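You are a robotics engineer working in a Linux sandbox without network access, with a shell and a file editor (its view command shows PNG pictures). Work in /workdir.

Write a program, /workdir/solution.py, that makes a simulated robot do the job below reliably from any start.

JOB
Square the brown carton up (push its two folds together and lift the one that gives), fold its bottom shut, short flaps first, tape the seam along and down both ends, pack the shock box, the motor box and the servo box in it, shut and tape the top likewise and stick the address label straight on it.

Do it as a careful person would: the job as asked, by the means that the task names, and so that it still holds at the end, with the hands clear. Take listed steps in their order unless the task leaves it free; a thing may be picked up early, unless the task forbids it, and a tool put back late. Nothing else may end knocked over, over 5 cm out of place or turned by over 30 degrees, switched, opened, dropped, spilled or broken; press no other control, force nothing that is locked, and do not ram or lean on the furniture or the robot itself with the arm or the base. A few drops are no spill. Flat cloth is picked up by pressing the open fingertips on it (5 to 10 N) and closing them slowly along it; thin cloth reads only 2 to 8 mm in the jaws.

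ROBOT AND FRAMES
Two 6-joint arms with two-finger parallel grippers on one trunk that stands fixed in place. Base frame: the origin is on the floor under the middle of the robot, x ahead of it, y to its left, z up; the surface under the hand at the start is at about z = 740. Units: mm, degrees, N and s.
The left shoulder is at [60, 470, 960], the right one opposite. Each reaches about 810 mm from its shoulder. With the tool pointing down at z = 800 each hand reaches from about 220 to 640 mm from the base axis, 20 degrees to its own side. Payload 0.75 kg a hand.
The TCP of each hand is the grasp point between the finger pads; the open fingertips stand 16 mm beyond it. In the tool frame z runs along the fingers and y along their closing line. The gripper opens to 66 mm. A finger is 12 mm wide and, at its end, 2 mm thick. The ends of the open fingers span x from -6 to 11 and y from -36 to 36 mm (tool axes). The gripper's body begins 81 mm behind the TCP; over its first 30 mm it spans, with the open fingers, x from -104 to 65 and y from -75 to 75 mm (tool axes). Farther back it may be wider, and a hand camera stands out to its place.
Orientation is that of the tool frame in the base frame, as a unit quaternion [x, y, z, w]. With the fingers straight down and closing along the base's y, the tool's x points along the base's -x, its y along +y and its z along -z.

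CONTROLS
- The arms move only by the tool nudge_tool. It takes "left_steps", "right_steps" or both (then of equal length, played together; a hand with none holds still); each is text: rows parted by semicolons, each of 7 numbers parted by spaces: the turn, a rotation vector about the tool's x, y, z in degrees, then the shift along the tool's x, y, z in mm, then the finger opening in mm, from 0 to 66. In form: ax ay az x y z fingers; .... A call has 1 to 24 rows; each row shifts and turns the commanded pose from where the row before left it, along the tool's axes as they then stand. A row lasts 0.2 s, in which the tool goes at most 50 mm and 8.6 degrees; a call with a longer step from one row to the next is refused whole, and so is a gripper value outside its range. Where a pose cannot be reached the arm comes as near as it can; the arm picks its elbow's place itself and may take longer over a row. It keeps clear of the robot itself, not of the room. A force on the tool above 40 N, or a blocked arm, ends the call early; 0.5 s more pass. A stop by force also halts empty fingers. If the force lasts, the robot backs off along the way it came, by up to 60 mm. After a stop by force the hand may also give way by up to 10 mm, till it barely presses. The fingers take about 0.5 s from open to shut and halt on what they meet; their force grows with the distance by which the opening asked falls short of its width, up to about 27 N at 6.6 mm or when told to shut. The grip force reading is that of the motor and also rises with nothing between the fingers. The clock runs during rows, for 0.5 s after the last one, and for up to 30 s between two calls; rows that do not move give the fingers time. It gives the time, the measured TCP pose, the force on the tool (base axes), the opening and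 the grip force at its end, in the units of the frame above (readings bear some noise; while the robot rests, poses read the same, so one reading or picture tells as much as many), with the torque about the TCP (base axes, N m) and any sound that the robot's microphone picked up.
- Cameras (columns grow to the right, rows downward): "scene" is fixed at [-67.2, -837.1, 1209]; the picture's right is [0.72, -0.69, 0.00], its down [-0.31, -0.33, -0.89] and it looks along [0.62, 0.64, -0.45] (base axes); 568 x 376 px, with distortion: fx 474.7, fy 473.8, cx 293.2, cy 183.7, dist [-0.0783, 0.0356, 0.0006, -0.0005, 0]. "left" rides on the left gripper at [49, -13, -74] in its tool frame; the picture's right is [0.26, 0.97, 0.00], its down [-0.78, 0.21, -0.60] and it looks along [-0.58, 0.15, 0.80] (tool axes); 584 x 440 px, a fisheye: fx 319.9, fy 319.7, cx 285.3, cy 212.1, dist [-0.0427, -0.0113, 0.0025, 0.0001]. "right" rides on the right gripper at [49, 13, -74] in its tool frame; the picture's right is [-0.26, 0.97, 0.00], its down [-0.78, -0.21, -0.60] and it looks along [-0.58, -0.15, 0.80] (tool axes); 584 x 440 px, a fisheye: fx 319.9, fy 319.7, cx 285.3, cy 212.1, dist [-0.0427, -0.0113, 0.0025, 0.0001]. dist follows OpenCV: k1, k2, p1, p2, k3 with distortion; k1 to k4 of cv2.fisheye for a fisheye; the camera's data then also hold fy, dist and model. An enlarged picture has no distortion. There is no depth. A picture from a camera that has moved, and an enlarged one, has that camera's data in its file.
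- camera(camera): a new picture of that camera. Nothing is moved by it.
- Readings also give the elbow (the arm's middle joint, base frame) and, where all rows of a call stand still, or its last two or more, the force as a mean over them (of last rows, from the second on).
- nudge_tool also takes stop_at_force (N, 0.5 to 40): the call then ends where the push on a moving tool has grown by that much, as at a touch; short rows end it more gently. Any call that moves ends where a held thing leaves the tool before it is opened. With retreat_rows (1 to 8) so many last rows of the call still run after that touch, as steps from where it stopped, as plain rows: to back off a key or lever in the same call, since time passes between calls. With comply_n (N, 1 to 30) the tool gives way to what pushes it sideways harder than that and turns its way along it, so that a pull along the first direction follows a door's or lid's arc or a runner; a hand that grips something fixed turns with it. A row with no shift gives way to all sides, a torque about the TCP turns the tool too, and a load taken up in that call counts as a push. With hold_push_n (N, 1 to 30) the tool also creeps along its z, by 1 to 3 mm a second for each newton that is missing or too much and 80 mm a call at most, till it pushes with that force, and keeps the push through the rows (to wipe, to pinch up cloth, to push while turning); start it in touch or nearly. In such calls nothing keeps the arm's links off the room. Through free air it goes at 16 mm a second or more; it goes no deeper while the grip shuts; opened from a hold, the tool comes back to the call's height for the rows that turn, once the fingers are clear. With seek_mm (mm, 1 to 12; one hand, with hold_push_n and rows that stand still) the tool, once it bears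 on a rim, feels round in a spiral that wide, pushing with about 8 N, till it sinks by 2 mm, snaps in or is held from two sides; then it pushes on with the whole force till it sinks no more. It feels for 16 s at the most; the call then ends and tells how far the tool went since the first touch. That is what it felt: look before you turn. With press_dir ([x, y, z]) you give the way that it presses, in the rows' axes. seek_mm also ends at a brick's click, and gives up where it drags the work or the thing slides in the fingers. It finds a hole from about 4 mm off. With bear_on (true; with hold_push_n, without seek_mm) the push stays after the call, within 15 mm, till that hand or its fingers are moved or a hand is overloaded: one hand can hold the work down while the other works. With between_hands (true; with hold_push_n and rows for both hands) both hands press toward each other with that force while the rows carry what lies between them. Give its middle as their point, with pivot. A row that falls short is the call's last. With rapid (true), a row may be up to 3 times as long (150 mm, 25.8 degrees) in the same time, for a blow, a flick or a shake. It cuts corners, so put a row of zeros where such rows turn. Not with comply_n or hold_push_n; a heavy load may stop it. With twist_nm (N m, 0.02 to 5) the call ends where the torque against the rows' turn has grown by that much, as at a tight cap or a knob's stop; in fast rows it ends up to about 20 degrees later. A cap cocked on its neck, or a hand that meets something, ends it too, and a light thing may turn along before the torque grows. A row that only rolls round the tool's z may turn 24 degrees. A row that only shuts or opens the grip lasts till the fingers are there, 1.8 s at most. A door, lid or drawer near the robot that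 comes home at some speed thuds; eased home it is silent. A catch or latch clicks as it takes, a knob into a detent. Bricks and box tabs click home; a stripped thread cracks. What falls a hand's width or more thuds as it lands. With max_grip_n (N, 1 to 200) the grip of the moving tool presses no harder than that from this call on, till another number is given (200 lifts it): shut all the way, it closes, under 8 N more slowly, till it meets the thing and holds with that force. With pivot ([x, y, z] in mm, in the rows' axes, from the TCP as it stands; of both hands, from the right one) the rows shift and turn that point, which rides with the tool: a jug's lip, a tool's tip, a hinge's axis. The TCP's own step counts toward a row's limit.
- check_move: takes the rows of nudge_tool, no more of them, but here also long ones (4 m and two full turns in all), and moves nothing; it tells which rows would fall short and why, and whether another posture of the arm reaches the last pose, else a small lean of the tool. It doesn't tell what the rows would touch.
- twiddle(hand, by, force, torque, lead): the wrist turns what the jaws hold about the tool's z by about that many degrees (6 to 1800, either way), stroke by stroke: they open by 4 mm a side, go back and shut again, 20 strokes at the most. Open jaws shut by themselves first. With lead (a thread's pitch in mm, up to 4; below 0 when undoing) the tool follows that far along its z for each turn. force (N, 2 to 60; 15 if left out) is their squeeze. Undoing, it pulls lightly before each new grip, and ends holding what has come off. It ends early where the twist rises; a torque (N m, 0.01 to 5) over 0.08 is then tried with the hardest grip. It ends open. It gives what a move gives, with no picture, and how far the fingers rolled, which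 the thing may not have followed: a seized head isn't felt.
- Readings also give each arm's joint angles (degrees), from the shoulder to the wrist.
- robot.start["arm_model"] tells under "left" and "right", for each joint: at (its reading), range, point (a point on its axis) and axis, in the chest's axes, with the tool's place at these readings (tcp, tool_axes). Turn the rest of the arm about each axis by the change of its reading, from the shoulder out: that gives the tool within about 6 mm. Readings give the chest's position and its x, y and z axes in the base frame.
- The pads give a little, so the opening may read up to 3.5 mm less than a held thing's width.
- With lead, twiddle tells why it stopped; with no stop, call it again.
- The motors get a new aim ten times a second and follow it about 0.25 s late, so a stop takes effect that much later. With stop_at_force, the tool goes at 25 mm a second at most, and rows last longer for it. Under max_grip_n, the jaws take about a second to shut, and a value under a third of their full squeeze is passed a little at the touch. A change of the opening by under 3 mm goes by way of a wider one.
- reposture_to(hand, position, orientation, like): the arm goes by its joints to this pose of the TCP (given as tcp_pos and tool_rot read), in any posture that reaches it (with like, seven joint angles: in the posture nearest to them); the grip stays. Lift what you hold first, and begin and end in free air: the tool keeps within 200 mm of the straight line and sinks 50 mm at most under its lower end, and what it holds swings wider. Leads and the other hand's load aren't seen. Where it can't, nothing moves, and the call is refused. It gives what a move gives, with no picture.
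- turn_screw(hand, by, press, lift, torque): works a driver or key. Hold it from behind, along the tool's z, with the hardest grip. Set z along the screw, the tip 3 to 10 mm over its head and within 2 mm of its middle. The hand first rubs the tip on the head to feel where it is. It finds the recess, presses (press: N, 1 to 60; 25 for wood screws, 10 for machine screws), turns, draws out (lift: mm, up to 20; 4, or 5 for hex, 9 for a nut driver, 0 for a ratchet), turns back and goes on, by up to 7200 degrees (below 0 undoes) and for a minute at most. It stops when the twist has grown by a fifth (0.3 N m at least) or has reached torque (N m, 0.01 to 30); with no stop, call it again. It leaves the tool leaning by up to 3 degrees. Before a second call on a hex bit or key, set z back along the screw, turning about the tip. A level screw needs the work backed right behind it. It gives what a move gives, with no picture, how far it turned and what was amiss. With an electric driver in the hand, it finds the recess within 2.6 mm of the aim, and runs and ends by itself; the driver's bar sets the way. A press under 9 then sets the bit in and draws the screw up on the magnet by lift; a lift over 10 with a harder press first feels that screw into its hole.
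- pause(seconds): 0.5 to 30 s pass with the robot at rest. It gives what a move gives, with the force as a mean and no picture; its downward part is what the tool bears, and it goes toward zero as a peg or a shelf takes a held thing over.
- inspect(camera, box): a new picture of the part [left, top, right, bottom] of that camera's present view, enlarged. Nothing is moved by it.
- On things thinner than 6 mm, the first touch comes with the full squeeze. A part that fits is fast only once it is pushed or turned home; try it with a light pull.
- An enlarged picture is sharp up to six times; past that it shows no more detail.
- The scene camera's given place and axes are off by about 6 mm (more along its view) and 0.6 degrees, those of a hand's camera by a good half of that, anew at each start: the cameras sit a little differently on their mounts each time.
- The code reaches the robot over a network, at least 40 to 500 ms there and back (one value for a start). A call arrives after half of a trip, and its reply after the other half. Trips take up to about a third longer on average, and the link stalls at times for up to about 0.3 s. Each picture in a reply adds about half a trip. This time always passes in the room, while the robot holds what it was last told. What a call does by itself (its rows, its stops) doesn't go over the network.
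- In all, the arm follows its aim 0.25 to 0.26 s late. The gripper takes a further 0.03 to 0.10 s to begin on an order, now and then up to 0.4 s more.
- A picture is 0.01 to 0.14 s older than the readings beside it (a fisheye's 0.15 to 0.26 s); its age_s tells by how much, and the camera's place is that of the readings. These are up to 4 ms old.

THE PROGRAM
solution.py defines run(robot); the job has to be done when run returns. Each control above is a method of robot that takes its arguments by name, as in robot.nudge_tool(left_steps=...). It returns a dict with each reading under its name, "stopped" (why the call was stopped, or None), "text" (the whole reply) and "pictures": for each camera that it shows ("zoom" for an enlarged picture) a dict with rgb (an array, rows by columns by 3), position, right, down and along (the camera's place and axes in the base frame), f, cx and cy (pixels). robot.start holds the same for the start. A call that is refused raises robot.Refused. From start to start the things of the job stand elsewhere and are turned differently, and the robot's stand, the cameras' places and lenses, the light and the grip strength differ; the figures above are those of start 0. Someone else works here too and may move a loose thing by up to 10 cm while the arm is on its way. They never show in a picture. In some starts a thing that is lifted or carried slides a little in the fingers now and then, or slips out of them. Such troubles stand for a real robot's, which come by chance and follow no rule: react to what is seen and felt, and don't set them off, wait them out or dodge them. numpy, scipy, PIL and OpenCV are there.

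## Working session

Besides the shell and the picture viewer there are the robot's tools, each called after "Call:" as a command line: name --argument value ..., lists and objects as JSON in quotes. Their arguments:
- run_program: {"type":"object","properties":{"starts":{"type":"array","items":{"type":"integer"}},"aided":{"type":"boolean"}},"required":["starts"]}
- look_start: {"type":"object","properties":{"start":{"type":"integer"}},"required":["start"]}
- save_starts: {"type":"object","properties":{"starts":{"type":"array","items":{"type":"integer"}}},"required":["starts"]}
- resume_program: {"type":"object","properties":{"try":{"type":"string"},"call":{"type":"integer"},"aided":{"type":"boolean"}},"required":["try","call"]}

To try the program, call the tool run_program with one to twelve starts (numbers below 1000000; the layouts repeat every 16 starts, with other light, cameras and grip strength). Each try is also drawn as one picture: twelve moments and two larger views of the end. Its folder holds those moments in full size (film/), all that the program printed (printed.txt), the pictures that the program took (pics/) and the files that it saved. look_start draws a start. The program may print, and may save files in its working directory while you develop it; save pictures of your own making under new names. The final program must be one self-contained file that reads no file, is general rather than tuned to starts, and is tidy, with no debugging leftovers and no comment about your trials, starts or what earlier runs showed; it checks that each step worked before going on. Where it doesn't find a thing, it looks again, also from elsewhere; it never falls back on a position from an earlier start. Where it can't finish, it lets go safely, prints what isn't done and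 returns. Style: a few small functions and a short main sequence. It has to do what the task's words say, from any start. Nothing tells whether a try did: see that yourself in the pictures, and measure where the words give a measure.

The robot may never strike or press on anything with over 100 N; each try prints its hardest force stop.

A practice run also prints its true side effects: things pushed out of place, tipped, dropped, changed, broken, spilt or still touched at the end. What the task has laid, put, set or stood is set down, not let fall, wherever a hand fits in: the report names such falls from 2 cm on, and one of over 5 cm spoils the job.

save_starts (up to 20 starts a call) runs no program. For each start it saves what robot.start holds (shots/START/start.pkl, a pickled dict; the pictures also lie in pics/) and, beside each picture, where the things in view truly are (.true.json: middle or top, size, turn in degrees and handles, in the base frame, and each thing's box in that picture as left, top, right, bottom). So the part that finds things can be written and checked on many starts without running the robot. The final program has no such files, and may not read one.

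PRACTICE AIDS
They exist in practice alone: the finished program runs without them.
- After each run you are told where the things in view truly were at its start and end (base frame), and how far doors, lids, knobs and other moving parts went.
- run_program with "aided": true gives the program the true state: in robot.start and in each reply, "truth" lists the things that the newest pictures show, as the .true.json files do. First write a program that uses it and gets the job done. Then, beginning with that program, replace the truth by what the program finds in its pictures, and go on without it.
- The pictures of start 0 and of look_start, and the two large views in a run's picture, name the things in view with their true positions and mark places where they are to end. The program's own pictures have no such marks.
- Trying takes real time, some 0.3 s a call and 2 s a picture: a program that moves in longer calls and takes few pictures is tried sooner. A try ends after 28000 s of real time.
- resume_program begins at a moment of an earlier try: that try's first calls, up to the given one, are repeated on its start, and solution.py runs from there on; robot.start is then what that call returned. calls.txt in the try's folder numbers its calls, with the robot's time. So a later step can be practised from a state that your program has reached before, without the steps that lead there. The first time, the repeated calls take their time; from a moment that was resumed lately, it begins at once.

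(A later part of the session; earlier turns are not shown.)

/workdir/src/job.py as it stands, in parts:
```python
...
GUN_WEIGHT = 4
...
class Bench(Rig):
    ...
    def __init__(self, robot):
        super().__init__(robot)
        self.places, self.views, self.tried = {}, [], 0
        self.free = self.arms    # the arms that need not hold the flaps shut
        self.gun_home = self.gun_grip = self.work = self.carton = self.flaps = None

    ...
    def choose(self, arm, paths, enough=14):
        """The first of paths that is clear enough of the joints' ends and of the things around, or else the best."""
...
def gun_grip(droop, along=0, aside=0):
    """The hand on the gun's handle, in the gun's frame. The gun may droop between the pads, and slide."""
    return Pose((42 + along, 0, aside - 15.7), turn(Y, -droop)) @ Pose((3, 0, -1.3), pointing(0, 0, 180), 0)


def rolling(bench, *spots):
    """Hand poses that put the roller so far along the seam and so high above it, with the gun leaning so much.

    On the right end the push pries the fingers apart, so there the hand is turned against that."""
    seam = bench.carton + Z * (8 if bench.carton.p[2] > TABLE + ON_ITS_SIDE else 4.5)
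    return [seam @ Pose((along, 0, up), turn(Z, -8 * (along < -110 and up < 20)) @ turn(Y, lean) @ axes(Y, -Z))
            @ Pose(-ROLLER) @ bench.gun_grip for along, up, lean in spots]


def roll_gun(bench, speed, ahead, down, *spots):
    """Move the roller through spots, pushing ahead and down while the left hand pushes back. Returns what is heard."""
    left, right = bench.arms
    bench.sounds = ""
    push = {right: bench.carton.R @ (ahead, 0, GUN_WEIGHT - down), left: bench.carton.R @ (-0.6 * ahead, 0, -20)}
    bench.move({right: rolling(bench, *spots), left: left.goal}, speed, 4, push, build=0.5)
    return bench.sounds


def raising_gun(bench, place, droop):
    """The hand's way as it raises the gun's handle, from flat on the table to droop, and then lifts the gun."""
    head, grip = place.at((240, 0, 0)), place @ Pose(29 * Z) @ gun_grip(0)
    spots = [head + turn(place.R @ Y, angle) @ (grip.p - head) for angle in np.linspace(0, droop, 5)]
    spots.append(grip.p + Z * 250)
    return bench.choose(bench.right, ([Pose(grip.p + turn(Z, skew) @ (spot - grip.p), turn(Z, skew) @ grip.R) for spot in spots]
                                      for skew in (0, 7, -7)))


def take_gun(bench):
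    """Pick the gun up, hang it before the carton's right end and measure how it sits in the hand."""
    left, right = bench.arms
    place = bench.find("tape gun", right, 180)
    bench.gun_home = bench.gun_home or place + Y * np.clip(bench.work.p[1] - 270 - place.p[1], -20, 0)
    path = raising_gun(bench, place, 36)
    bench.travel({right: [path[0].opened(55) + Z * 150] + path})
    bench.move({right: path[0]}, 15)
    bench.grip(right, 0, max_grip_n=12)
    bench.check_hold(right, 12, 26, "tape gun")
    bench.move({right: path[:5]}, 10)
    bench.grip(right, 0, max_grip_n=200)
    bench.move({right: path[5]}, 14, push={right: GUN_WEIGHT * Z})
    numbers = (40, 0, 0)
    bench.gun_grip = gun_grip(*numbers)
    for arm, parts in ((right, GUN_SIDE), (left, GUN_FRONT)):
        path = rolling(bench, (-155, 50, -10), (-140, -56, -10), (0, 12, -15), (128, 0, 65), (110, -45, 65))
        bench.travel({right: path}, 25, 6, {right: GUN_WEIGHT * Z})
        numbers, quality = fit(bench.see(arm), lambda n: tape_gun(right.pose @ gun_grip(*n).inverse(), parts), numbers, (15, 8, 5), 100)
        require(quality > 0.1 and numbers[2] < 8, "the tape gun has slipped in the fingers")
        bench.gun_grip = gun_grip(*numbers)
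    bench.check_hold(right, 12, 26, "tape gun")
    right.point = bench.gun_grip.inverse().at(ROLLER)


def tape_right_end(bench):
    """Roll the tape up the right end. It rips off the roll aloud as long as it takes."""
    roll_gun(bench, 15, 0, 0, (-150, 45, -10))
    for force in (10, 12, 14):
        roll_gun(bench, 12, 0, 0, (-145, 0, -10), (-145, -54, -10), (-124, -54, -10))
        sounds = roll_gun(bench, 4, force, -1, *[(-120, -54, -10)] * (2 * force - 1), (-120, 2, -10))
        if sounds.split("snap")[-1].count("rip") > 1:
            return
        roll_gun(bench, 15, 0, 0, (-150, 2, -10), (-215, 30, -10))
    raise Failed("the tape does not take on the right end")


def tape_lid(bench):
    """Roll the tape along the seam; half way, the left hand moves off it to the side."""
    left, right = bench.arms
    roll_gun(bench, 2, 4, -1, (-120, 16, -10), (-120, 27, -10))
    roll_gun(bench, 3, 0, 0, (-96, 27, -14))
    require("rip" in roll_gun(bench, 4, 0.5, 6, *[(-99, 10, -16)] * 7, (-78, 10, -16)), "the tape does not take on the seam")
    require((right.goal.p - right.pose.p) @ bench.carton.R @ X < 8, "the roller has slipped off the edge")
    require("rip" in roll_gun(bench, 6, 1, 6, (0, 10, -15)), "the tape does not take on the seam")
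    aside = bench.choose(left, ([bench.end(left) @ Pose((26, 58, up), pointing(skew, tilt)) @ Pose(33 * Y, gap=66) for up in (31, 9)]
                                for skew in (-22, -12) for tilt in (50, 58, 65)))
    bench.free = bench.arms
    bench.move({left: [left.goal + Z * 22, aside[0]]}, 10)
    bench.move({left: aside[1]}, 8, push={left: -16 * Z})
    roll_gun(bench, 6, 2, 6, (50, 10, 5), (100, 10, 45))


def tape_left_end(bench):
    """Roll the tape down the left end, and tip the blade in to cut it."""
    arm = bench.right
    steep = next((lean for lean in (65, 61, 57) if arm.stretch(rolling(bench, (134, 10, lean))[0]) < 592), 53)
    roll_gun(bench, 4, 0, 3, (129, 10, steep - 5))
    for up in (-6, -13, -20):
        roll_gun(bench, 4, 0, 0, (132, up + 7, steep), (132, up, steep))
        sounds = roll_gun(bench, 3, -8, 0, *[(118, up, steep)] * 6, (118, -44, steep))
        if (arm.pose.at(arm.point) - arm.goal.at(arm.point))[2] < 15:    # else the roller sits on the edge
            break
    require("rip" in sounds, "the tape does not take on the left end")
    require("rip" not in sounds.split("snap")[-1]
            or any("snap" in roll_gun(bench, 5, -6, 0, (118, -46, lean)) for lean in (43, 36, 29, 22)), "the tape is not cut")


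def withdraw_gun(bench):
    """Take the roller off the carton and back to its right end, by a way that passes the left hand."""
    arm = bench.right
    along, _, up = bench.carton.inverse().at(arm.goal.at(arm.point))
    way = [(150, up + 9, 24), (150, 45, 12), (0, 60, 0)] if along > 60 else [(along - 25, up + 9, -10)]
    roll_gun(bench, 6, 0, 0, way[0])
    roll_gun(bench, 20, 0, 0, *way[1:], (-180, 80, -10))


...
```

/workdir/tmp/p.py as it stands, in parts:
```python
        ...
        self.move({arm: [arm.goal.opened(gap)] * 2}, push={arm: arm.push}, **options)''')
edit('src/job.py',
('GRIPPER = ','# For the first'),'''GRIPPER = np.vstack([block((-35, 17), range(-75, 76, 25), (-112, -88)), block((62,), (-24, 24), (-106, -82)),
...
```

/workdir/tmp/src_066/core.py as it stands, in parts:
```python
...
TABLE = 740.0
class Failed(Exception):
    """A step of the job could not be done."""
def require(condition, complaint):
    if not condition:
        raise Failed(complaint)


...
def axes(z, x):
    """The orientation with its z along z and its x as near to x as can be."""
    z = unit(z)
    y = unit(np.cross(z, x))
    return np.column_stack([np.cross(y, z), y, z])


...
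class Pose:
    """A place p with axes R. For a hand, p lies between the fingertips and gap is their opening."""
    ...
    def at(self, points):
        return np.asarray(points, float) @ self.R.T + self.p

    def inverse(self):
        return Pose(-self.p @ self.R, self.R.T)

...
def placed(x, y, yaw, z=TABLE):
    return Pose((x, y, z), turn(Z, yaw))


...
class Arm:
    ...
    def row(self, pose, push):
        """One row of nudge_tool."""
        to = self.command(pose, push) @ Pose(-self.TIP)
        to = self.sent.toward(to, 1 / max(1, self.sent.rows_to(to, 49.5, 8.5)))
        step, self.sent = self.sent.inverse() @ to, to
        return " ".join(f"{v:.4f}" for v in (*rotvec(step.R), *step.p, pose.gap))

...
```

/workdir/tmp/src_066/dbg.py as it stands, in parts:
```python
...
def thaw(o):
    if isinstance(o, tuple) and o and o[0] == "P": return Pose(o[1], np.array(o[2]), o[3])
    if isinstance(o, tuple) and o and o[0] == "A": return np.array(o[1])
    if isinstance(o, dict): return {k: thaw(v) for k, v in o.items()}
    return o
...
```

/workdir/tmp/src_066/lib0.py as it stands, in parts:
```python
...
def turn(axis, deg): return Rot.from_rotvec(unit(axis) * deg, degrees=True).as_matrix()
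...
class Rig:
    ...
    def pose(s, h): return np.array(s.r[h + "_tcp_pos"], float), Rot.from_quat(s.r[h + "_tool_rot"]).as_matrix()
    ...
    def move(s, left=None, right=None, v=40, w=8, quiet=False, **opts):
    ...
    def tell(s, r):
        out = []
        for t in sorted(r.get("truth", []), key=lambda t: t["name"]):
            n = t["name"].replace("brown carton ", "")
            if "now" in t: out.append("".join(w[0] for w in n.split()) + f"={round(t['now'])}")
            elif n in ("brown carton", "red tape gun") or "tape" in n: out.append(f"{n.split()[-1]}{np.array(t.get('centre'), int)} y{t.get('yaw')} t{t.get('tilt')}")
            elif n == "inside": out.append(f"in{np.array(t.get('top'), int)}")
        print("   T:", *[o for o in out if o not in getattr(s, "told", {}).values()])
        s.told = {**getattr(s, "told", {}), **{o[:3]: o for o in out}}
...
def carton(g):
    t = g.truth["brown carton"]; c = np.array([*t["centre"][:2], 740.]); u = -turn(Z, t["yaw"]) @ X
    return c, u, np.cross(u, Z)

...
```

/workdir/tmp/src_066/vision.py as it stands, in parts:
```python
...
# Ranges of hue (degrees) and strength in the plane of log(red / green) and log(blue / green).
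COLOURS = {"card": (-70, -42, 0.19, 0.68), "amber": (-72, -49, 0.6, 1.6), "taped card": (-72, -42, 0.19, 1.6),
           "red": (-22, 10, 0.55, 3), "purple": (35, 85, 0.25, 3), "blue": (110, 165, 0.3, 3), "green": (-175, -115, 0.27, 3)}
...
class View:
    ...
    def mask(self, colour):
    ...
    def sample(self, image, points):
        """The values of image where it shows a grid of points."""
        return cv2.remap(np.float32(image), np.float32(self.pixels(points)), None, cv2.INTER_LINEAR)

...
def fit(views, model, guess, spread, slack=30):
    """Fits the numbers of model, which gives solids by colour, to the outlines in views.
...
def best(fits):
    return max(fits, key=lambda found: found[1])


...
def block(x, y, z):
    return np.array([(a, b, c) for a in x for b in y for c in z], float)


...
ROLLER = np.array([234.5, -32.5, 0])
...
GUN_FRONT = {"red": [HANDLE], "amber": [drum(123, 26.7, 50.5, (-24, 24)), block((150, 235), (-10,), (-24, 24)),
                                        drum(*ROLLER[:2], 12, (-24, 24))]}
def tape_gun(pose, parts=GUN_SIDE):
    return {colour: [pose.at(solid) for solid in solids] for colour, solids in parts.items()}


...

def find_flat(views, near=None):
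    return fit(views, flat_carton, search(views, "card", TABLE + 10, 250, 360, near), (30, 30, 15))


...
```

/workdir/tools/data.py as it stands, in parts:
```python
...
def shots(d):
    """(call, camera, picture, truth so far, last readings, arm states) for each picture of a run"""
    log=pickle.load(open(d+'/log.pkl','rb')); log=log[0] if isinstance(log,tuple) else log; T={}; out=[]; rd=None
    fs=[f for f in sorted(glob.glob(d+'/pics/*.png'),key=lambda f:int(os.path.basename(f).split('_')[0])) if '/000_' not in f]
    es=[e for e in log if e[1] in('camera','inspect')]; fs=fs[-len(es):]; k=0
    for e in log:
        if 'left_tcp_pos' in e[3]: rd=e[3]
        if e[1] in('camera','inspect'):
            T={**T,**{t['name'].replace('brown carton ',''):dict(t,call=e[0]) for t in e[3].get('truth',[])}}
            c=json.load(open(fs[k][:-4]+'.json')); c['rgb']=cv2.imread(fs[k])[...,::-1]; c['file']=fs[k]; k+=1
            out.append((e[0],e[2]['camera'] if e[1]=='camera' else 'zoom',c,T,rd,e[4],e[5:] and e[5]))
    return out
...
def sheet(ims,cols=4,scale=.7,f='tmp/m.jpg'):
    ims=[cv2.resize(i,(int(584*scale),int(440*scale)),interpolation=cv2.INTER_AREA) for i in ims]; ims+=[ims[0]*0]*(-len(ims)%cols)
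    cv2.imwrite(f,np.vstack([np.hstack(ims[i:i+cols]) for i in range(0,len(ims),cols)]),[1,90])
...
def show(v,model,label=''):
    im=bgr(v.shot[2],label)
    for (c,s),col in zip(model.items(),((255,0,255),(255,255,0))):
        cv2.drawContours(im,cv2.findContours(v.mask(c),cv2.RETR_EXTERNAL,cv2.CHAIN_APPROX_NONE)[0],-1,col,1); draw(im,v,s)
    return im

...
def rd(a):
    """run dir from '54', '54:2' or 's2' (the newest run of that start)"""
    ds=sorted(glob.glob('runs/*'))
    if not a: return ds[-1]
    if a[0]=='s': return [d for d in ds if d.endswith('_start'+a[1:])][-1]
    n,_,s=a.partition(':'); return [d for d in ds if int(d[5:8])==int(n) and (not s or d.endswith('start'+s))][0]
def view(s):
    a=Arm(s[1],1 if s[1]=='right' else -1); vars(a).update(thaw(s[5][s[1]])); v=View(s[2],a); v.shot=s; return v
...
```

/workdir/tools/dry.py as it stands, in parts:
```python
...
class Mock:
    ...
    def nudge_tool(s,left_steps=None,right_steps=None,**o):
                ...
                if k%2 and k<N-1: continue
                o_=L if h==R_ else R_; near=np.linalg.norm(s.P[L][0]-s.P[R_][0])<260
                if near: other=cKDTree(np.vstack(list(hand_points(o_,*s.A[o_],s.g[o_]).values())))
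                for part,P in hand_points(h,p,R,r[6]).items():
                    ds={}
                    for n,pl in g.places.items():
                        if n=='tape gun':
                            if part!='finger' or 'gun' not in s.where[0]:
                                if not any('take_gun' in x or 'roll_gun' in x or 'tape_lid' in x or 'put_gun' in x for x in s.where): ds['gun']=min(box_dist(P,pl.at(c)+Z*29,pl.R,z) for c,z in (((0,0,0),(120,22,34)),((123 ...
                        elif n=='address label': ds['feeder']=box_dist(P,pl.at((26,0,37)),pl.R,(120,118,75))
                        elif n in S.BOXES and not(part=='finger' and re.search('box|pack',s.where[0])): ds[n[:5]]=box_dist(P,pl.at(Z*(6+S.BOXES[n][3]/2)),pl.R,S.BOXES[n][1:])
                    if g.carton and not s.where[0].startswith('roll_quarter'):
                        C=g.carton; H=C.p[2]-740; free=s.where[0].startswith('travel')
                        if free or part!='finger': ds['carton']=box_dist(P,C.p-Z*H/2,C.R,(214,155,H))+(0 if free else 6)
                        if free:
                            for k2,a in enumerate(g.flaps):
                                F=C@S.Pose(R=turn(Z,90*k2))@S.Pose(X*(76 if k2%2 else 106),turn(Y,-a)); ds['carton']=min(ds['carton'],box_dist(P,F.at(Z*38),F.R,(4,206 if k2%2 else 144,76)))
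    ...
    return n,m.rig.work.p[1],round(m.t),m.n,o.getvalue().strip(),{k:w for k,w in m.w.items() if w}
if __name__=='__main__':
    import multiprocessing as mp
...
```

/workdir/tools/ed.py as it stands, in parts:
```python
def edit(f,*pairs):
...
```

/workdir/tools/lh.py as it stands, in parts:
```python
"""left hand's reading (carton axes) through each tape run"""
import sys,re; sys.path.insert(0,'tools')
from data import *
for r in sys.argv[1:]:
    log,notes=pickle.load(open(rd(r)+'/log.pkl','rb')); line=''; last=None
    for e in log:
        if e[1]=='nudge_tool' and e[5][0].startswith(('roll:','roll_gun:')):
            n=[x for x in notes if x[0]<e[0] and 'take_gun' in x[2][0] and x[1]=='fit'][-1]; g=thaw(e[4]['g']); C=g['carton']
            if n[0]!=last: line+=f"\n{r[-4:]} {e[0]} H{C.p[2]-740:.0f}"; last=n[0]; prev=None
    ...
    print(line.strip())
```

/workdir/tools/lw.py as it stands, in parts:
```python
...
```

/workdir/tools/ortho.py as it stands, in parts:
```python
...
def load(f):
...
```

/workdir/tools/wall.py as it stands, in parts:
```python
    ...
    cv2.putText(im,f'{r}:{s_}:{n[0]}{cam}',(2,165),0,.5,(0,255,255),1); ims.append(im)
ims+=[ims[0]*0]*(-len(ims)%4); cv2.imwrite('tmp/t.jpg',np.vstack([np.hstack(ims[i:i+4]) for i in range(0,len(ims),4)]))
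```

```bash
cd /workdir; python3 tools/lh.py 71:3212 | cut -c1-260; python3 tools/v.py 71:3212 t 480 720 | grep -E "locate" | cut -c1-150;  python3 tools/v.py 71:3212 m 578 587 | cut -c1-190; python3 tools/lw.py ':10(57|59)' 71:3212 | cut -c1-120
```

```text
3212 143 H171 |42 0,-7 f-10 |45 1,-7 f6 |55 1,-8 f-2 |65 1,-1 f-7 |72 2,1 f-2 |75 4,1 f4 |89 3,2 f5
3212 212 H171 |42 1,-3 f-7 |45 1,-3 f9 |55 1,-4 f-7 |59 2,-4 f2 |65 2,-0 f-6 |65 2,1 f-5 |75 3,2 f0
3212 280 H171 |42 2,-3 f-9 |45 1,-4 f1 |45 1,-4 f-0 |55 1,-4 f-7 |65 3,1 f7 |88 4,2 f2
3212 523 H101 |42 1,-5 f3 |45 1,-4 f0 |89 2,-4 f-2
3212 569 H101 |42 3,-3 f-0 |45 2,-3 f-2 |44 3,-2 f4 |45 1,-2 f-3 |65 2,1 f-1 |75 3,2 f1
3212 635 H101 |42 3,-1 f-8 |45 1,-1 f3 |56 2,-1 f1 |65 1,-1 f-6 |75 2,-0 f-4
3212 703 H101 |42 3,1 f1 |45 3,1 f5 |45 2,0 f3 |44 3,0 f1 |45 2,-0 f3
488 fit locate:693 fold_long_fl:933 [ 373.7 -259.5 104.1 -3. 90. 42.5 90. -58.5] q0.78 true [ 366. -261.] 103 @488
496 fit locate:693 fold_long_fl:936 [ 371.1 -265.7 115.9 -1.1 90. 44.6 90. 78.3] q0.85 true [ 363. -265.] 115 @496
505 fit locate:693 hold_seam:922 [ 369.4 -255.1 115.7 -2.2 90. 90. 90. 94.5] q0.70 true [ 363. -266.] 115 @505
551 fit locate:693 [ 359.7 -238.8 113.6 -1.6 90. 90. 90. 101.3] q0.68 true [ 354. -251.] 113 @551
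609 fit locate:693 [ 361.2 -247.5 113.9 -3.8 90. 90. 90. 107.7] q0.76 true [ 354. -251.] 113 @609
617 fit locate:693 hold_seam:922 [ 360.2 -239.5 113.6 -1.9 90. 90. 90. 90. ] q0.63 true [ 354. -251.] 113 @617
677 fit locate:693 [ 357.5 -240.4 113.2 -4.7 90. 82.8 90. 96. ] q0.76 true [ 351. -245.] 112 @677
685 fit locate:693 hold_seam:922 [ 357.1 -234.9 113. -2.3 90. 90. 90. 98.3] q0.62 true [ 351. -245.] 112 @685
578 1635s roll_gun:1002 tape_lid:1056 L[ 348 -218 852] e[ 0.9 2.3 -1.9] a1 g62.0 f[ 0 2 22] R[ 447 -387 1039] e[-1. 0.3 1. ] a1 g21.6 f[-1 0 -3]
579 1639s roll_gun:1002 tape_lid:1057 L[ 348 -218 852] e[ 1. 2.3 -1.9] a1 g62.0 f[-1 1 24] R[ 442 -376 1019] e[-0.1 -1.2 2.7] a2 g21.5 f[ 5 -2 3]
580 1643s roll_gun:1002 tape_lid:1059 L[ 348 -218 852] e[ 1. 2.3 -1.9] a1 g62.0 f[-1 1 23] R[ 410 -302 1020] e[-2.5 0.4 1.8] a2 g21.5 f[4 0 3]
581 1647s tape_lid:1063 L[ 415 -143 872] e[-0.4 1.8 -7.1] a1 g66.0 f[-5 8 2]
582 1649s tape_lid:1064 L[ 415 -143 850] e[-2.1 1.2 -1.5] a3 g66.0 f[ 3 -3 21]
583 1655s roll_gun:1002 tape_lid:1065 L[ 415 -143 850] e[-1.9 1.3 -2.1] a5 g66.0 f[ 0 -1 23] R[ 353 -173 1032] e[-0.3 3.1 11.4] a3 g21.5 f[ 1 -4 9]
584 1661s roll_gun:1002 tape_lid:1065 L[ 415 -143 850] e[-1.9 1.3 -2.1] a4 g66.0 f[ 0 1 23] R[ 297 -44 1005] e[-10.4 3.9 -4.6] a3 g21.9 f[ 0 -6 -5]
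585 1665s roll_gun:1002 tape_left_en:1072 L[ 415 -143 850] e[-1.9 1.4 -2. ] a4 g66.0 f[ 0 1 23] R[271 15 973] e[-1.7 -1.4 -3.4] a1 g21.2 f[ 0 -11 -5]
586 1668s roll_gun:1002 tape_left_en:1074 L[ 415 -143 850] e[-1.9 1.4 -2. ] a4 g66.0 f[-1 1 24] R[266 27 945] e[-1.5 -2.4 2.1] a1 g21.2 f[-1 1 -2]
587 1674s roll_gun:1002 tape_left_en:1075 L[ 415 -143 850] e[-2.8 1.8 -2.6] a4 g66.0 f[-1 0 25] R[272 14 907] e[ 11.8 -13.5 2.3] a4 g22.8 f[-2 1 -2]
3212 149 H171 [48 9 -6] | -75,-0,14 l-17 f-4,5 g21.8 rr | 6,3,13 l-16 f-2,3 g21.8 rr
3212 218 H171 [47 10 -7] | -74,-0,12 l-17 f-3,5 g22.0 rr | 7,2,11 l-16 f-1,4 g22.0 rr
3212 286 H171 [48 9 -5] | -75,-0,14 l-17 f-3,5 g21.7 rr | 6,0,13 l-16 f-2,5 g21.7 rr
3212 579 H101 [48 10 -6] | -75,-0,11 l-17 f-4,3 g21.5 rr | 6,2,10 l-16 f-2,3 g21.5 rr
3212 645 H101 [48 10 -5] | -74,-1,9 l-17 f-4,5 g22.0 rr | 7,1,8 l-16 f-3,3 g22.0 r
```

```bash
cd /workdir; cat > tools/lid.py <<'E'
"""lid.py run:start:call ...: the lid seen from above (rectified from the two hands' views)"""
import sys; sys.path.insert(0,'tools')
from data import *
ims=[]
for a in sys.argv[1:]:
    r,s,c=a.split(':'); c=int(c); d=rd(r+':'+s); log,notes=pickle.load(open(d+'/log.pkl','rb')); S=shots(d)
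    o=[n for n in notes if n[0]==c and n[1]=='fit'][-1][3]; ss=[x for x in S if 0<=c-x[0]<2 and x[1] in('left','right')]
    C=placed(*o[0][:3],thaw(ss[0][5]['g'])['carton'].p[2]); row=[]
    for x in ss:
        v=view(x); G=np.stack(np.meshgrid(np.arange(120,-120,-.75),np.arange(-60,60,.75),[6]),-1)[:,:,0]
        row.append(np.uint8(v.sample(v.rgb,C.at(G)))[...,::-1])
    im=np.ascontiguousarray(np.hstack(row)); cv2.putText(im,a,(2,12),0,.45,(0,255,255),1); ims.append(im)
ims+=[ims[0]*0]*(len(ims)%2); cv2.imwrite('tmp/t.jpg',np.vstack([np.hstack(ims[i:i+2]) for i in range(0,len(ims),2)]))
E
python3 tools/lid.py 71:3212:609 71:3212:677 71:3212:176 71:3213:415 71:3208:465 71:3205:470 71:3215:518 71:3207:480
python3 - <<'E'
import sys; sys.path.insert(0,'tools')
from data import *
E={}
for d in sorted(glob.glob('runs/071_*')+glob.glob('runs/066_*')):
    if not os.path.exists(d+'/log.pkl'): continue
    log,notes=pickle.load(open(d+'/log.pkl','rb')); line=d[-4:]
    for c,k,w,o in notes:
        if k=='fit' and w[0].startswith('locate') and o[1]>.5 and len(w)>1:
            T={t['name'].replace('brown carton ',''):t for e in log if c-1<=e[0]<=c for t in e[3].get('truth',[])}
            cams=''.join(e[2]['camera'][0] for e in log if c-1<=e[0]<=c and e[1]=='camera'); H=[thaw(e[4]['g'])['carton'].p[2]-740 for e in log if e[0]==c][0]
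            t=T.get('inside'); C=placed(*o[0][:3])
            if t and w[1][:6] in('hold_s','fold_l','tape_s'): E.setdefault((w[1][:6],cams,round(H)),[]).append(C.inverse().at(t['top'])[:2])
for k,v in E.items(): v=np.array(v); print(k,len(v),'true-est mean',v.mean(0),'sd',v.std(0),'min',v.min(0),'max',v.max(0))
E
```

```text
('fold_l', 'lr', 171) 19 true-est mean [ 4.2 -1.3] sd [2.6 3.8] min [-3.3 -6.9] max [7.2 7. ]
('fold_l', 'l', 171) 19 true-est mean [ 5.2 -2.7] sd [2.4 3.8] min [ 1.2 -9.9] max [11.6  5.9]
('hold_s', 'r', 171) 26 true-est mean [0.5 4.1] sd [4.6 4.9] min [-8.1 -3.2] max [10.5 14.4]
('tape_s', 'lr', 171) 19 true-est mean [3. 1.] sd [3.1 5.6] min [-2.6 -7.2] max [ 7.5 10.9]
('fold_l', 'lr', 101) 11 true-est mean [ 4.8 -1.1] sd [1.9 4.1] min [ 0.4 -6.7] max [7.8 7.8]
('fold_l', 'l', 101) 11 true-est mean [ 4.8 -2.3] sd [1.6 3.9] min [ 2.7 -7.4] max [7.8 7. ]
('hold_s', 'r', 101) 13 true-est mean [-0.4  1.7] sd [4.2 5.2] min [-8.  -5.2] max [ 3.9 10.4]
('tape_s', 'lr', 101) 11 true-est mean [ 2.6 -2.2] sd [1.6 3.1] min [-0.2 -7.1] max [4.6 2.1]
```

View /workdir/tmp/t.jpg

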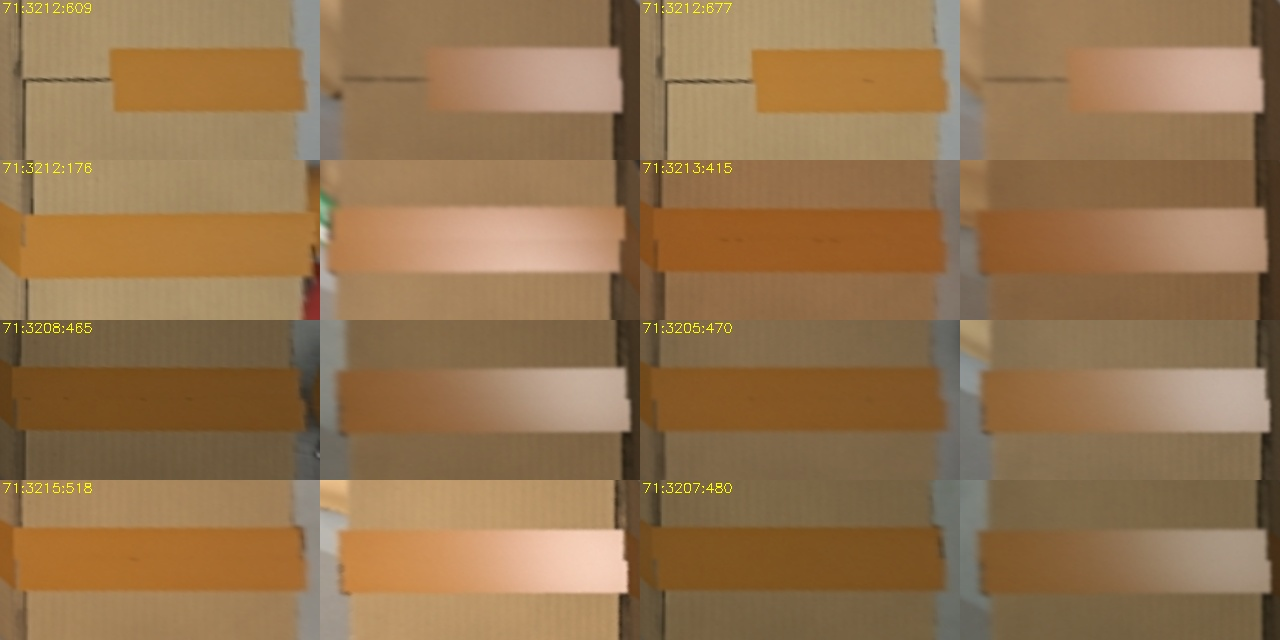

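```bash
cd /workdir; cat > tools/rel.py <<'E'
import sys; sys.path.insert(0,'tools')
from data import *
import multiprocessing as mp
def one(d):
    if not os.path.exists(d+'/log.pkl'): return '',[]
    log,notes=pickle.load(open(d+'/log.pkl','rb')); line=d[-4:]; ims=[]
    for s in shots(d):
        if s[1]=='left' and 'take_gun' in s[6][0]:
            v=view(s); C=thaw(s[5]['g'])['carton']; H=round(C.p[2]-740)
            n0=[n for n in notes if n[0]==s[0] and n[1]=='fit'][-1][3][0]; G=thaw(s[5]['right'])['pose']@gun_grip(*n0).inverse()
            model=lambda n:{"card":[(C@Pose((*n,0))).at(block((-106,106),(-77,77),(-50,6)))]}
            n,q=fit([v],model,(0,0),(10,10))
            T={t['name']:t for e in log if e[0]==s[0] for t in e[3].get('truth',[])}; t=T.get('red tape gun'); w=s[3].get('inside')
            line+=f" |{s[0]} H{H} d{n[0]:.0f},{n[1]:.0f} q{q:.1f}"+(f" T{np.round(C.inverse().at(w['top'])[:2]).astype(int)}" if w else '')
            if len(ims)<1: ims.append(show(v,{**model(n),**tape_gun(G,GUN_FRONT)},d[-4:]))
    return line.replace('[ ','[').replace('  ',' '),ims
if __name__=='__main__':
    R=mp.Pool(2).map(one,sorted(glob.glob('runs/071_*'))+['runs/066_start16%02d'%k for k in(3,10,15)])
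    print('\n'.join(r[0] for r in R if r[0])); sheet([i for r in R for i in r[1]][:6],3,.8)
E
python3 tools/rel.py | cut -c1-240
```

```text
3200 |143 H171 d0,12 q0.4 T[-2 4] |189 H171 d-0,11 q0.4 T[-2 3] |235 H171 d-0,12 q0.4 T[-2 3] |281 H171 d-7,2 q0.4 T[-2 3]
3201 |141 H171 d-8,1 q0.7 T[-2 -3] |426 H101 d16,-6 q0.2 T[39 -8] |472 H101 d3,-4 q0.4 T[4 -8] |520 H101 d33,-5 q0.2 T[34 -10] |568 H101 d-5,-4 q0.3 T[11 -5]
3205 |144 H171 d-8,-8 q0.2 T[3 7] |391 H101 d7,6 q0.5 T[4 3] |437 H101 d8,6 q0.5 T[4 3]
3207 |188 H171 d-12,-5 q0.5 T[0 -3] |447 H101 d1,-5 q0.5 T[4 -5]
3208 |141 H171 d-10,-1 q0.6 T[-2 -1] |431 H101 d-1,-6 q0.3 T[2 -5]
3209 |141 H171 d-10,-3 q0.6 T[1 2] |181 H171 d-11,-3 q0.6 T[1 3]
3212 |142 H171 d-16,-4 q0.5 T[-7 14] |211 H171 d-14,-1 q0.3 T[-6 13] |279 H171 d-16,1 q0.3 T[-8 14] |522 H101 d-9,-2 q0.4 T[-7 10] |568 H101 d12,-0 q0.4 T[-9 10] |634 H101 d-4,9 q0.7 T[-8 10] |702 H101 d-3,9 q0.7 T[-7 10]
3213 |142 H171 d-7,1 q0.4 T[0 6] |381 H101 d2,3 q0.6 T[2 3]
3214 |141 H171 d-11,-5 q0.3 T[7 10] |181 H171 d-9,-3 q0.3 T[8 12] |236 H171 d-7,-3 q0.3 T[10 12]
3215 |144 H171 d4,16 q0.4 T[2 0] |388 H101 d-2,-7 q0.3 T[2 -1] |434 H101 d37,9 q0.5 T[0 -1] |480 H101 d38,-11 q0.4 T[1 -1]
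1603 |150 H171 d1,8 q0.2 T[10 3] |192 H171 d28,60 q0.4 T[7 4] |234 H171 d-4,5 q0.2 T[9 4] |302 H171 d0,14 q0.1 T[3 -1]
1610 |142 H171 d-11,-2 q0.6 T[-2 1] |183 H171 d-13,-2 q0.6 T[-5 1] |447 H101 d-0,-2 q0.6 T[-1 -3]
1615 |144 H171 d-3,-1 q0.2 T[7 4] |186 H171 d-11,-10 q0.1 T[4 6]
```

View /workdir/tmp/m.jpg

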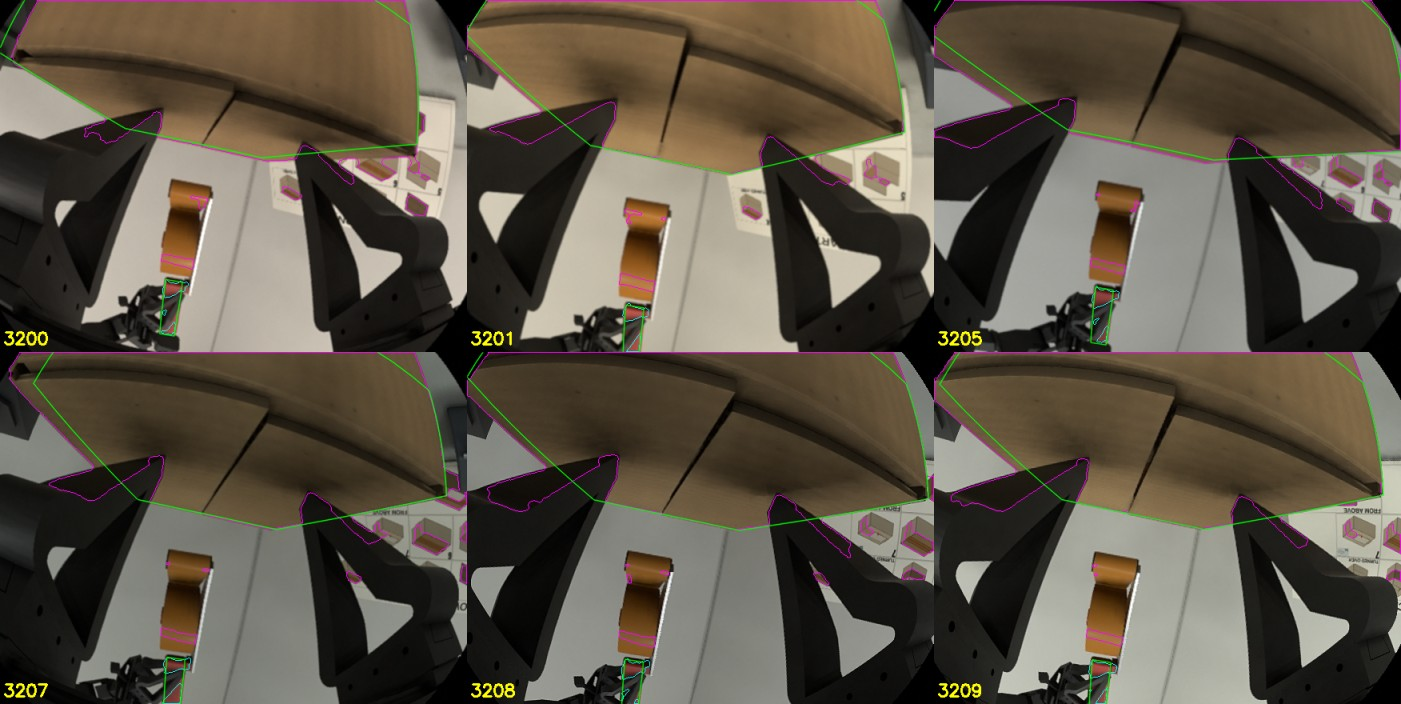

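```bash
cd /workdir; cat > tools/rel.py <<'E'
import sys; sys.path.insert(0,'tools')
from data import *
import multiprocessing as mp
def seam(view,C):
    ends=block(np.arange(-22,23),np.arange(-22,23),(0,))[:,:2]; ends=ends[abs(ends[:,0]-ends[:,1])<20]
    t=np.linspace(0,1,30)[None,:,None]
    P=np.array([-95,0,6])*(1-t)+np.array([90,0,6])*t+Y*(ends[:,0,None,None]*(1-t)+ends[:,1,None,None]*t)
    a,b,c=(view.sample(view.light,C.at(P+Y*d)) for d in(-3,0,3))
    sc=np.clip(1-b/(np.minimum(a,c)+1e-3),-.15,.15).mean(1); return ends[sc.argmax()],sc.max()
def one(d):
    if not os.path.exists(d+'/log.pkl'): return ''
    log,notes=pickle.load(open(d+'/log.pkl','rb')); line=''
    for s in shots(d):
        if s[1]=='left' and 'take_gun' in s[6][0]:
            v=view(s); C=thaw(s[5]['g'])['carton']; H=round(C.p[2]-740)
            n0,q0=[n for n in notes if n[0]==s[0] and n[1]=='fit'][-1][3]; G=thaw(s[5]['right'])['pose']@gun_grip(*n0).inverse()
            e,q=seam(v,C); zs=np.arange(-45,46.); m=v.sample(v.mask('taped card'),G.at(block((ROLLER[0],),(ROLLER[1]-10,),zs))[None])[0]
            w=s[3].get('inside'); snd=''
            for x in log:
                if x[0]>s[0]:
                    if not x[5][0].startswith('roll'):
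                        if 'put_gun' in ' '.join(x[5]): break
                        continue
                    snd+=''.join(z.partition('heard:')[2] for z in x[3]['extra']).replace('rip','r').replace('snap','S').replace(', ','').strip()+'.'
            line+=f"{d[-4:]} {s[0]} {'BT'[H<150]} seam {e[0]:.0f},{e[1]:.0f} q{q*100:.0f} rol {(m*zs).sum()/(m.sum()+.01):.0f}/{m.sum():.0f} T{C.inverse().at(w['top'])[1]:.0f} {snd.strip('.')}\n"
    return line
if __name__=='__main__':
    print(''.join(mp.Pool(2).map(one,[d for a in sys.argv[1:] for d in sorted(glob.glob(f'runs/0{a}*'))])))
E
python3 tools/rel.py 71 66
```

```text
3200 143 B seam 1,1 q15 rol 1/50 T4 
3200 189 B seam 1,0 q15 rol 0/51 T3 
3200 235 B seam 1,0 q15 rol 1/51 T3 
3200 281 B seam 0,0 q15 rol 1/51 T3 
3201 141 B seam 4,4 q13 rol 0/50 T-3 rr.r..rr.rr.rr.rr...rrr.S
3201 426 T seam 3,1 q10 rol 1/50 T-8 r.Srr.....S
3201 472 T seam 1,2 q13 rol 0/51 T-8 r.Sr..S..r..S..r..S
3201 520 T seam 2,1 q10 rol 1/50 T-10 r.S
3201 568 T seam 2,2 q14 rol 1/50 T-5 rSr.rr.r..r.rr.rrr.r..r.rrSr.S
3205 144 B seam 2,2 q15 rol 1/50 T7 rr...rr.rr.rrr....r.S
3205 391 T seam -2,0 q13 rol 1/50 T3 r..S..r..S
3205 437 T seam -2,0 q13 rol 0/50 T3 rr....Srrr.rr.rrr.rr...r.S
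3207 188 B seam 1,-2 q15 rol -0/50 T-3 rr.r..rr.rr.rrr.r...rr.S
3207 447 T seam -2,-1 q14 rol -0/50 T-5 rSr.rr.r..r.rrr.rrr.rr...rr.S
3208 141 B seam 4,2 q15 rol -0/52 T-1 rr.r..r.rrr.rrr.rr...rrr.S
3208 431 T seam 1,0 q13 rol 0/52 T-5 rr....Srr.rrr.rrr.r.r...rrSr.rS
3209 141 B seam 3,1 q15 rol 0/51 T2 r.rr.r....S
3209 181 B seam 2,1 q15 rol 1/51 T3 rr.r..r.rrr.rrr.rr...rrr.S
3212 142 B seam 4,6 q15 rol 0/49 T14 rr.r..rr.rr.rrr.r....rr.S
3212 211 B seam -1,11 q-0 rol 0/51 T13 rr.r..rr.rr.rrr.r...r.S
3212 279 B seam 10,10 q0 rol 0/50 T14 rr.r..rr.rr.rr.rr....rrr.S
3212 522 T seam 2,5 q13 rol -0/50 T10 r..S..r..S
3212 568 T seam 3,5 q14 rol 0/50 T10 r...S..rr..Sr..rr.rr..S
3212 634 T seam -2,6 q5 rol -0/51 T10 r...S..rr..Sr..rr.r..S
3212 702 T seam 4,5 q5 rol 0/50 T10 r..S..r..S..r..SrS
3213 142 B seam 3,2 q15 rol 0/50 T6 r.rr.r..rr.rr.rr.rr...rr.S
3213 381 T seam 0,1 q13 rol 0/51 T3 rr..Sr..rr.rr.rr.rr....rr.S
3214 141 B seam 6,4 q15 rol 0/51 T10 rr....r.S
3214 181 B seam 7,5 q15 rol 0/51 T12 rr....r.S
3214 236 B seam 7,6 q15 rol 0/51 T12 r.rS...r.rS....rS
3215 144 B seam -4,-4 q15 rol 0/50 T0 rr...rr.rrr.rrr.r.r...rrr.S
3215 388 T seam -1,1 q12 rol 1/50 T-1 r..S..r..S
3215 434 T seam -1,0 q12 rol 0/51 T-1 r..S..r..S..r..S
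3215 480 T seam -1,2 q13 rol 1/50 T-1 r..SrS..rr..Sr..rr.rr.rrr.r.r...rr.S
1602 142 B seam 2,1 q15 rol 0/51 T12 r.rr...rr.rr.rrr.r...rr.S
1602 403 T seam -1,1 q14 rol 0/51 T9 rSr.r...rr.rr.rrr.r...rrrSr.S
1603 150 B seam 19,21 q1 rol 1/50 T3 
1603 192 B seam 20,21 q0 rol 1/50 T4 r.S
1603 234 B seam 8,19 q2 rol 1/49 T4 r.r...rr.rr.rr.rrr....Sr.S
1603 302 B seam 13,10 q2 rol 1/50 T-1 r.....S
1606 141 B seam 4,3 q15 rol 1/51 T4 r.r.r..rr.rr.rrr.r...rr.S
1606 398 T seam 1,3 q14 rol 0/51 T0 r.Sr.r...rr.rr.rrr.r...rrrSr.S
1609 141 B seam 3,3 q15 rol 0/51 T3 r.r.r..rr.rrr.rrr..r..rr
1609 203 B seam 2,9 q0 rol 0/51 T1 r.rr.r..r.rr.rrr.r...rr.S
1609 490 T seam 0,-1 q13 rol 0/50 T-2 rSr.r.r..r.rrr.rr.rr...rrrSr.S
1610 142 B seam 4,2 q15 rol -1/52 T1 r..S
1610 183 B seam 4,2 q15 rol -1/53 T1 r.r...rr.rrr.rrr.rr....r.S
1610 447 T seam 0,1 q14 rol -1/52 T-3 rSr.r...rr.rrr.rrr.rr....rrSr.rS
1611 144 B seam 0,1 q15 rol 1/50 T-0 r.r...rr.rrr.rrr.r...Sr.S
1611 211 B seam -4,0 q1 rol 1/50 T-1 r.r...rr.rrr.rr.rrr....rr.S
1611 440 T seam -1,1 q11 rol 0/50 T-2 r.Sr.r.r..rr.rr.rrr.r...rrSr.S
1613 143 B seam 2,0 q15 rol 0/51 T5 r.r...rr.rrr.rr.rr...Sr.S
1613 210 B seam 15,-2 q1 rol 0/50 T5 r.r...rr.rrr.rrr.rr...r.S
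1613 465 T seam 0,1 q14 rol 0/51 T2 rSr.r...rr.rr.rrr.r...rSr.S
1615 144 B seam -17,2 q9 rol 1/49 T4 r..S.r..S
1615 186 B seam -11,8 q2 rol 1/49 T6 r.r...rr.rrr..S
```

```bash
cd /workdir; python3 - <<'E'
import sys; sys.path.insert(0,'tools')
from ed import edit
edit('src/vision.py','def find_flat(','''def find_seam(view, carton):
    """How far to the side the dark line between the long flaps lies, and how much darker than the card it is."""
    lines = block(range(-16, 17), range(-8, 9), (0,))
    points = np.array([[(x, aside + slope * (x + 60) / 190, 6) for x in range(-95, 91, 6)] for aside, slope, _ in lines])
    a, b, c = (view.sample(view.light, carton.at(points + Y * step)) for step in (-3, 0, 3))
    return best(zip(lines[:, 0], np.clip(1 - b / (np.minimum(a, c) + 0.001), -0.15, 0.15).mean(1)))


def find_flat(''')
edit('src/job.py',
'self.places, self.views, self.tried = {}, [], 0','self.places, self.views, self.tried, self.seam_aside = {}, [], 0, 0',
('def rolling(','def raising_gun'),'''def rolling(bench, *spots):
    """Hand poses that put the roller so far along the seam and so high above it, with the gun leaning so much."""
    seam = bench.carton @ Pose((0, bench.seam_aside, 8 if bench.carton.p[2] > TABLE + ON_ITS_SIDE else 4.5))
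    return [seam @ Pose((along, 0, up), turn(Y, lean) @ axes(Y, -Z)) @ Pose(-ROLLER) @ bench.gun_grip for along, up, lean in spots]


def roll_gun(bench, speed, ahead, down, *spots, aside=0):
    """Move the roller through spots, pushing ahead and down while the left hand pushes back. Returns what is heard."""
    left, right = bench.arms
    R, bench.sounds = bench.carton.R, ""
    path = [pose + R @ Y * (aside - 0.4 * abs(ahead)) for pose in rolling(bench, *spots)]    # pushing makes it veer
    push = {right: R @ (ahead, 0, GUN_WEIGHT - down), left: R @ (-0.55 * ahead, 0, -20)}
    bench.move({right: path, left: left.goal}, speed, 4, push, build=0.5)
    return bench.sounds


''',
'''    right.point = bench.gun_grip.inverse().at(ROLLER)
''','''    right.point = bench.gun_grip.inverse().at(ROLLER)
    aside, contrast = find_seam(bench.views[0], bench.carton)
    if contrast > 0.095:    # else tape hides it already
        bench.seam_aside = aside
''',
('    for force in (10, 12, 14):','    aside = bench.choose(left'),'''    for force, aside in ((8.5, 0), (10.5, 4), (10.5, -4)):
        roll_gun(bench, 12, 0, 0, (-145, 0, -10), (-145, -54, -10), (-124, -54, -10), aside=aside - 3)
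        sounds = roll_gun(bench, 4, force, -1, *[(-120, -54, -10)] * 17, (-120, -34, -10), aside=aside)
        higher = roll_gun(bench, 4, force, -1, (-120, 2, -10), aside=aside)
        if "rip" in higher and (sounds + higher).split("snap")[-1].count("rip") > 1:
            return
        roll_gun(bench, 12, 0, 0, (-150, 2, -10), (-215, 30, -10))
    raise Failed("the tape does not take on the right end")


def tape_lid(bench):
    """Roll the tape along the seam; half way, the left hand moves off it to the side."""
    left, right = bench.arms
    roll_gun(bench, 2, 4, -1, (-120, 16, -10), (-120, 27, -10))
    roll_gun(bench, 3, 0, 0, (-96, 27, -14))
    roll_gun(bench, 4, 0.5, 6, *[(-99, 10, -16)] * 7, (-78, 10, -16), aside=2)
    require((right.goal.p - right.pose.p) @ bench.carton.R @ X < 8, "the roller has slipped off the edge")
    require("rip" in roll_gun(bench, 6, 1, 6, (0, 10, -15)), "the tape does not take on the seam")
''',
'''    roll_gun(bench, 6, 2, 6, (50, 10, 5), (100, 10, 45))
''','''    roll_gun(bench, 6, 2, 6, (25, 10, -5), *[(50 + 12.5 * k, 10, 5 + 10 * k) for k in range(5)], aside=2)
''',
('        sounds = roll_gun(bench, 3, -8, 0, *[(118, up','def withdraw_gun'),'''        sounds = roll_gun(bench, 3, -8, 0, *[(118, up, steep)] * 6, (117, -34, steep))
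        lag = (arm.pose.at(arm.point) - arm.goal.at(arm.point)) @ bench.carton.R
        if lag[2] < 14:    # else the roller sits on the edge
            break
    wall = np.clip(124 + lag[0], 106, 117)
    sounds += roll_gun(bench, 3, -8, 0, (wall, -34, steep), (wall, -50, steep))
    require("rip" in sounds, "the tape does not take on the left end")
    cuts = ("snap" in roll_gun(bench, 5, -6, 0, (wall + 2, -50, lean)) for lean in (43, 36, 29, 22))
    require("rip" not in sounds.split("snap")[-1] or any(cuts), "the tape is not cut")


''')
E
python3 tools/v.py 71:3201 t 195 430 | grep -E "locate|FAIL" | cut -c1-140 | sed 's/fit locate:693//'; python3 tools/v.py 71:3205 t 195 260 | grep -E "locate|FAIL" | cut -c1-140| sed 's/fit locate:693//'
python3 - <<'E'
import pickle
log,notes=pickle.load(open('/workdir/runs/071_start3201/log.pkl','rb'))
print([t for e in log for t in e[3].get('truth',[]) if 'right top' in t['name']][-1])
E
```

```text
198  count_quarte:1150 [ 365.4 -224.4 115.9 -3.8 -0.9 -1.1 -25.2 0.1] q0.82 true [ 417. -194.] 120 @186
210  spread_short:957 [ 364.5 -222.6 115.5 -3. -43.7 -0.6 -46.7 -0.8] q0.82 true [ 369. -217.] 115 @210
228  spread_far_f:977 [ 358.6 -227.5 119.6 -2. -43.8 -10.8 -36.8 -65.8] q0.84 true [ 362. -222.] 120 @228
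245  pack:1223 [ 358.5 -227.8 119.6 -1.9 -43.9 -10.8 -34.3 -66.3] q0.82 true [ 362. -222.] 120 @245
251 FAIL require:19 take_box:1174 ('the shock box is out of reach',)
262  [ 358.6 -226.9 119.4 -1.9 -43.3 -10.9 -35.6 -66.2] q0.81 true [ 362. -222.] 120 @262
282  pack:1223 [ 358.8 -227.4 119.5 -2. -43.9 -10.9 -35.5 -66.2] q0.82 true [ 362. -222.] 120 @282
304  pack:1223 [ 360.9 -226.6 120.4 -2. -43.4 -11. -29.1 -66. ] q0.79 true [ 364. -221.] 120 @304
337  pack:1223 [ 361.2 -226. 121.3 -0.1 -43.2 -11. -29. -65.9] q0.69 true [ 365. -222.] 120 @337
359  fold_short_f:848 [ 362.6 -230.6 121.1 -1.6 -43.4 -10.7 -11.8 -65. ] q0.70 true [ 367. -225.] 121 @359
379  fold_short_f:879 [ 366.5 -235.6 118.5 -1.3 90. -9.8 90. -48.7] q0.61 true [ 371. -228.] 118 @379
391  fold_long_fl:933 [ 349.7 -220.4 108.4 -2.7 90. 42.7 90. -66.2] q0.61 true [ 354. -212.] 108 @391
399  fold_long_fl:936 [ 354.1 -228.3 118.9 -1.3 90. 43.4 90. 78.7] q0.72 true [ 359. -222.] 119 @399
408  hold_seam:922 [ 371.2 -260. 119.1 -0.1 90. 90. 90. 90. ] q0.60 true [ 359. -222.] 119 @399
201  count_quarte:1150 [ 372.1 -268.6 113. -3.6 3.2 -0.4 -1.4 -1.9] q0.86 true [ 368. -266.] 113 @201
213  spread_short:957 [ 371.2 -267.2 113. -3.2 -45.5 -0.3 -45.1 -0.8] q0.88 true [ 367. -263.] 113 @213
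231  spread_far_f:977 [ 368.5 -256.8 123.7 -2.2 -36.5 -10.3 -44.2 -90.7] q0.62 true [ 362. -253.] 123 @231
248  pack:1223 [ 368.9 -257.7 123.6 -2.7 -34.4 -8.7 -43.4 -83.4] q0.62 true [ 362. -253.] 123 @248
{'name': 'brown carton right top flap', 'centre': [403.0, -325.0, 831.0], 'handles': [[416.0, -351.0, 825.0]], 'moves': 'turns', 'axis': [-0.89, -0.46, 0.0], 'pivot': [386.0, -292.0, 839.0], 'now': -101.9, 'shut_open': [90.0, 0.0]}
```

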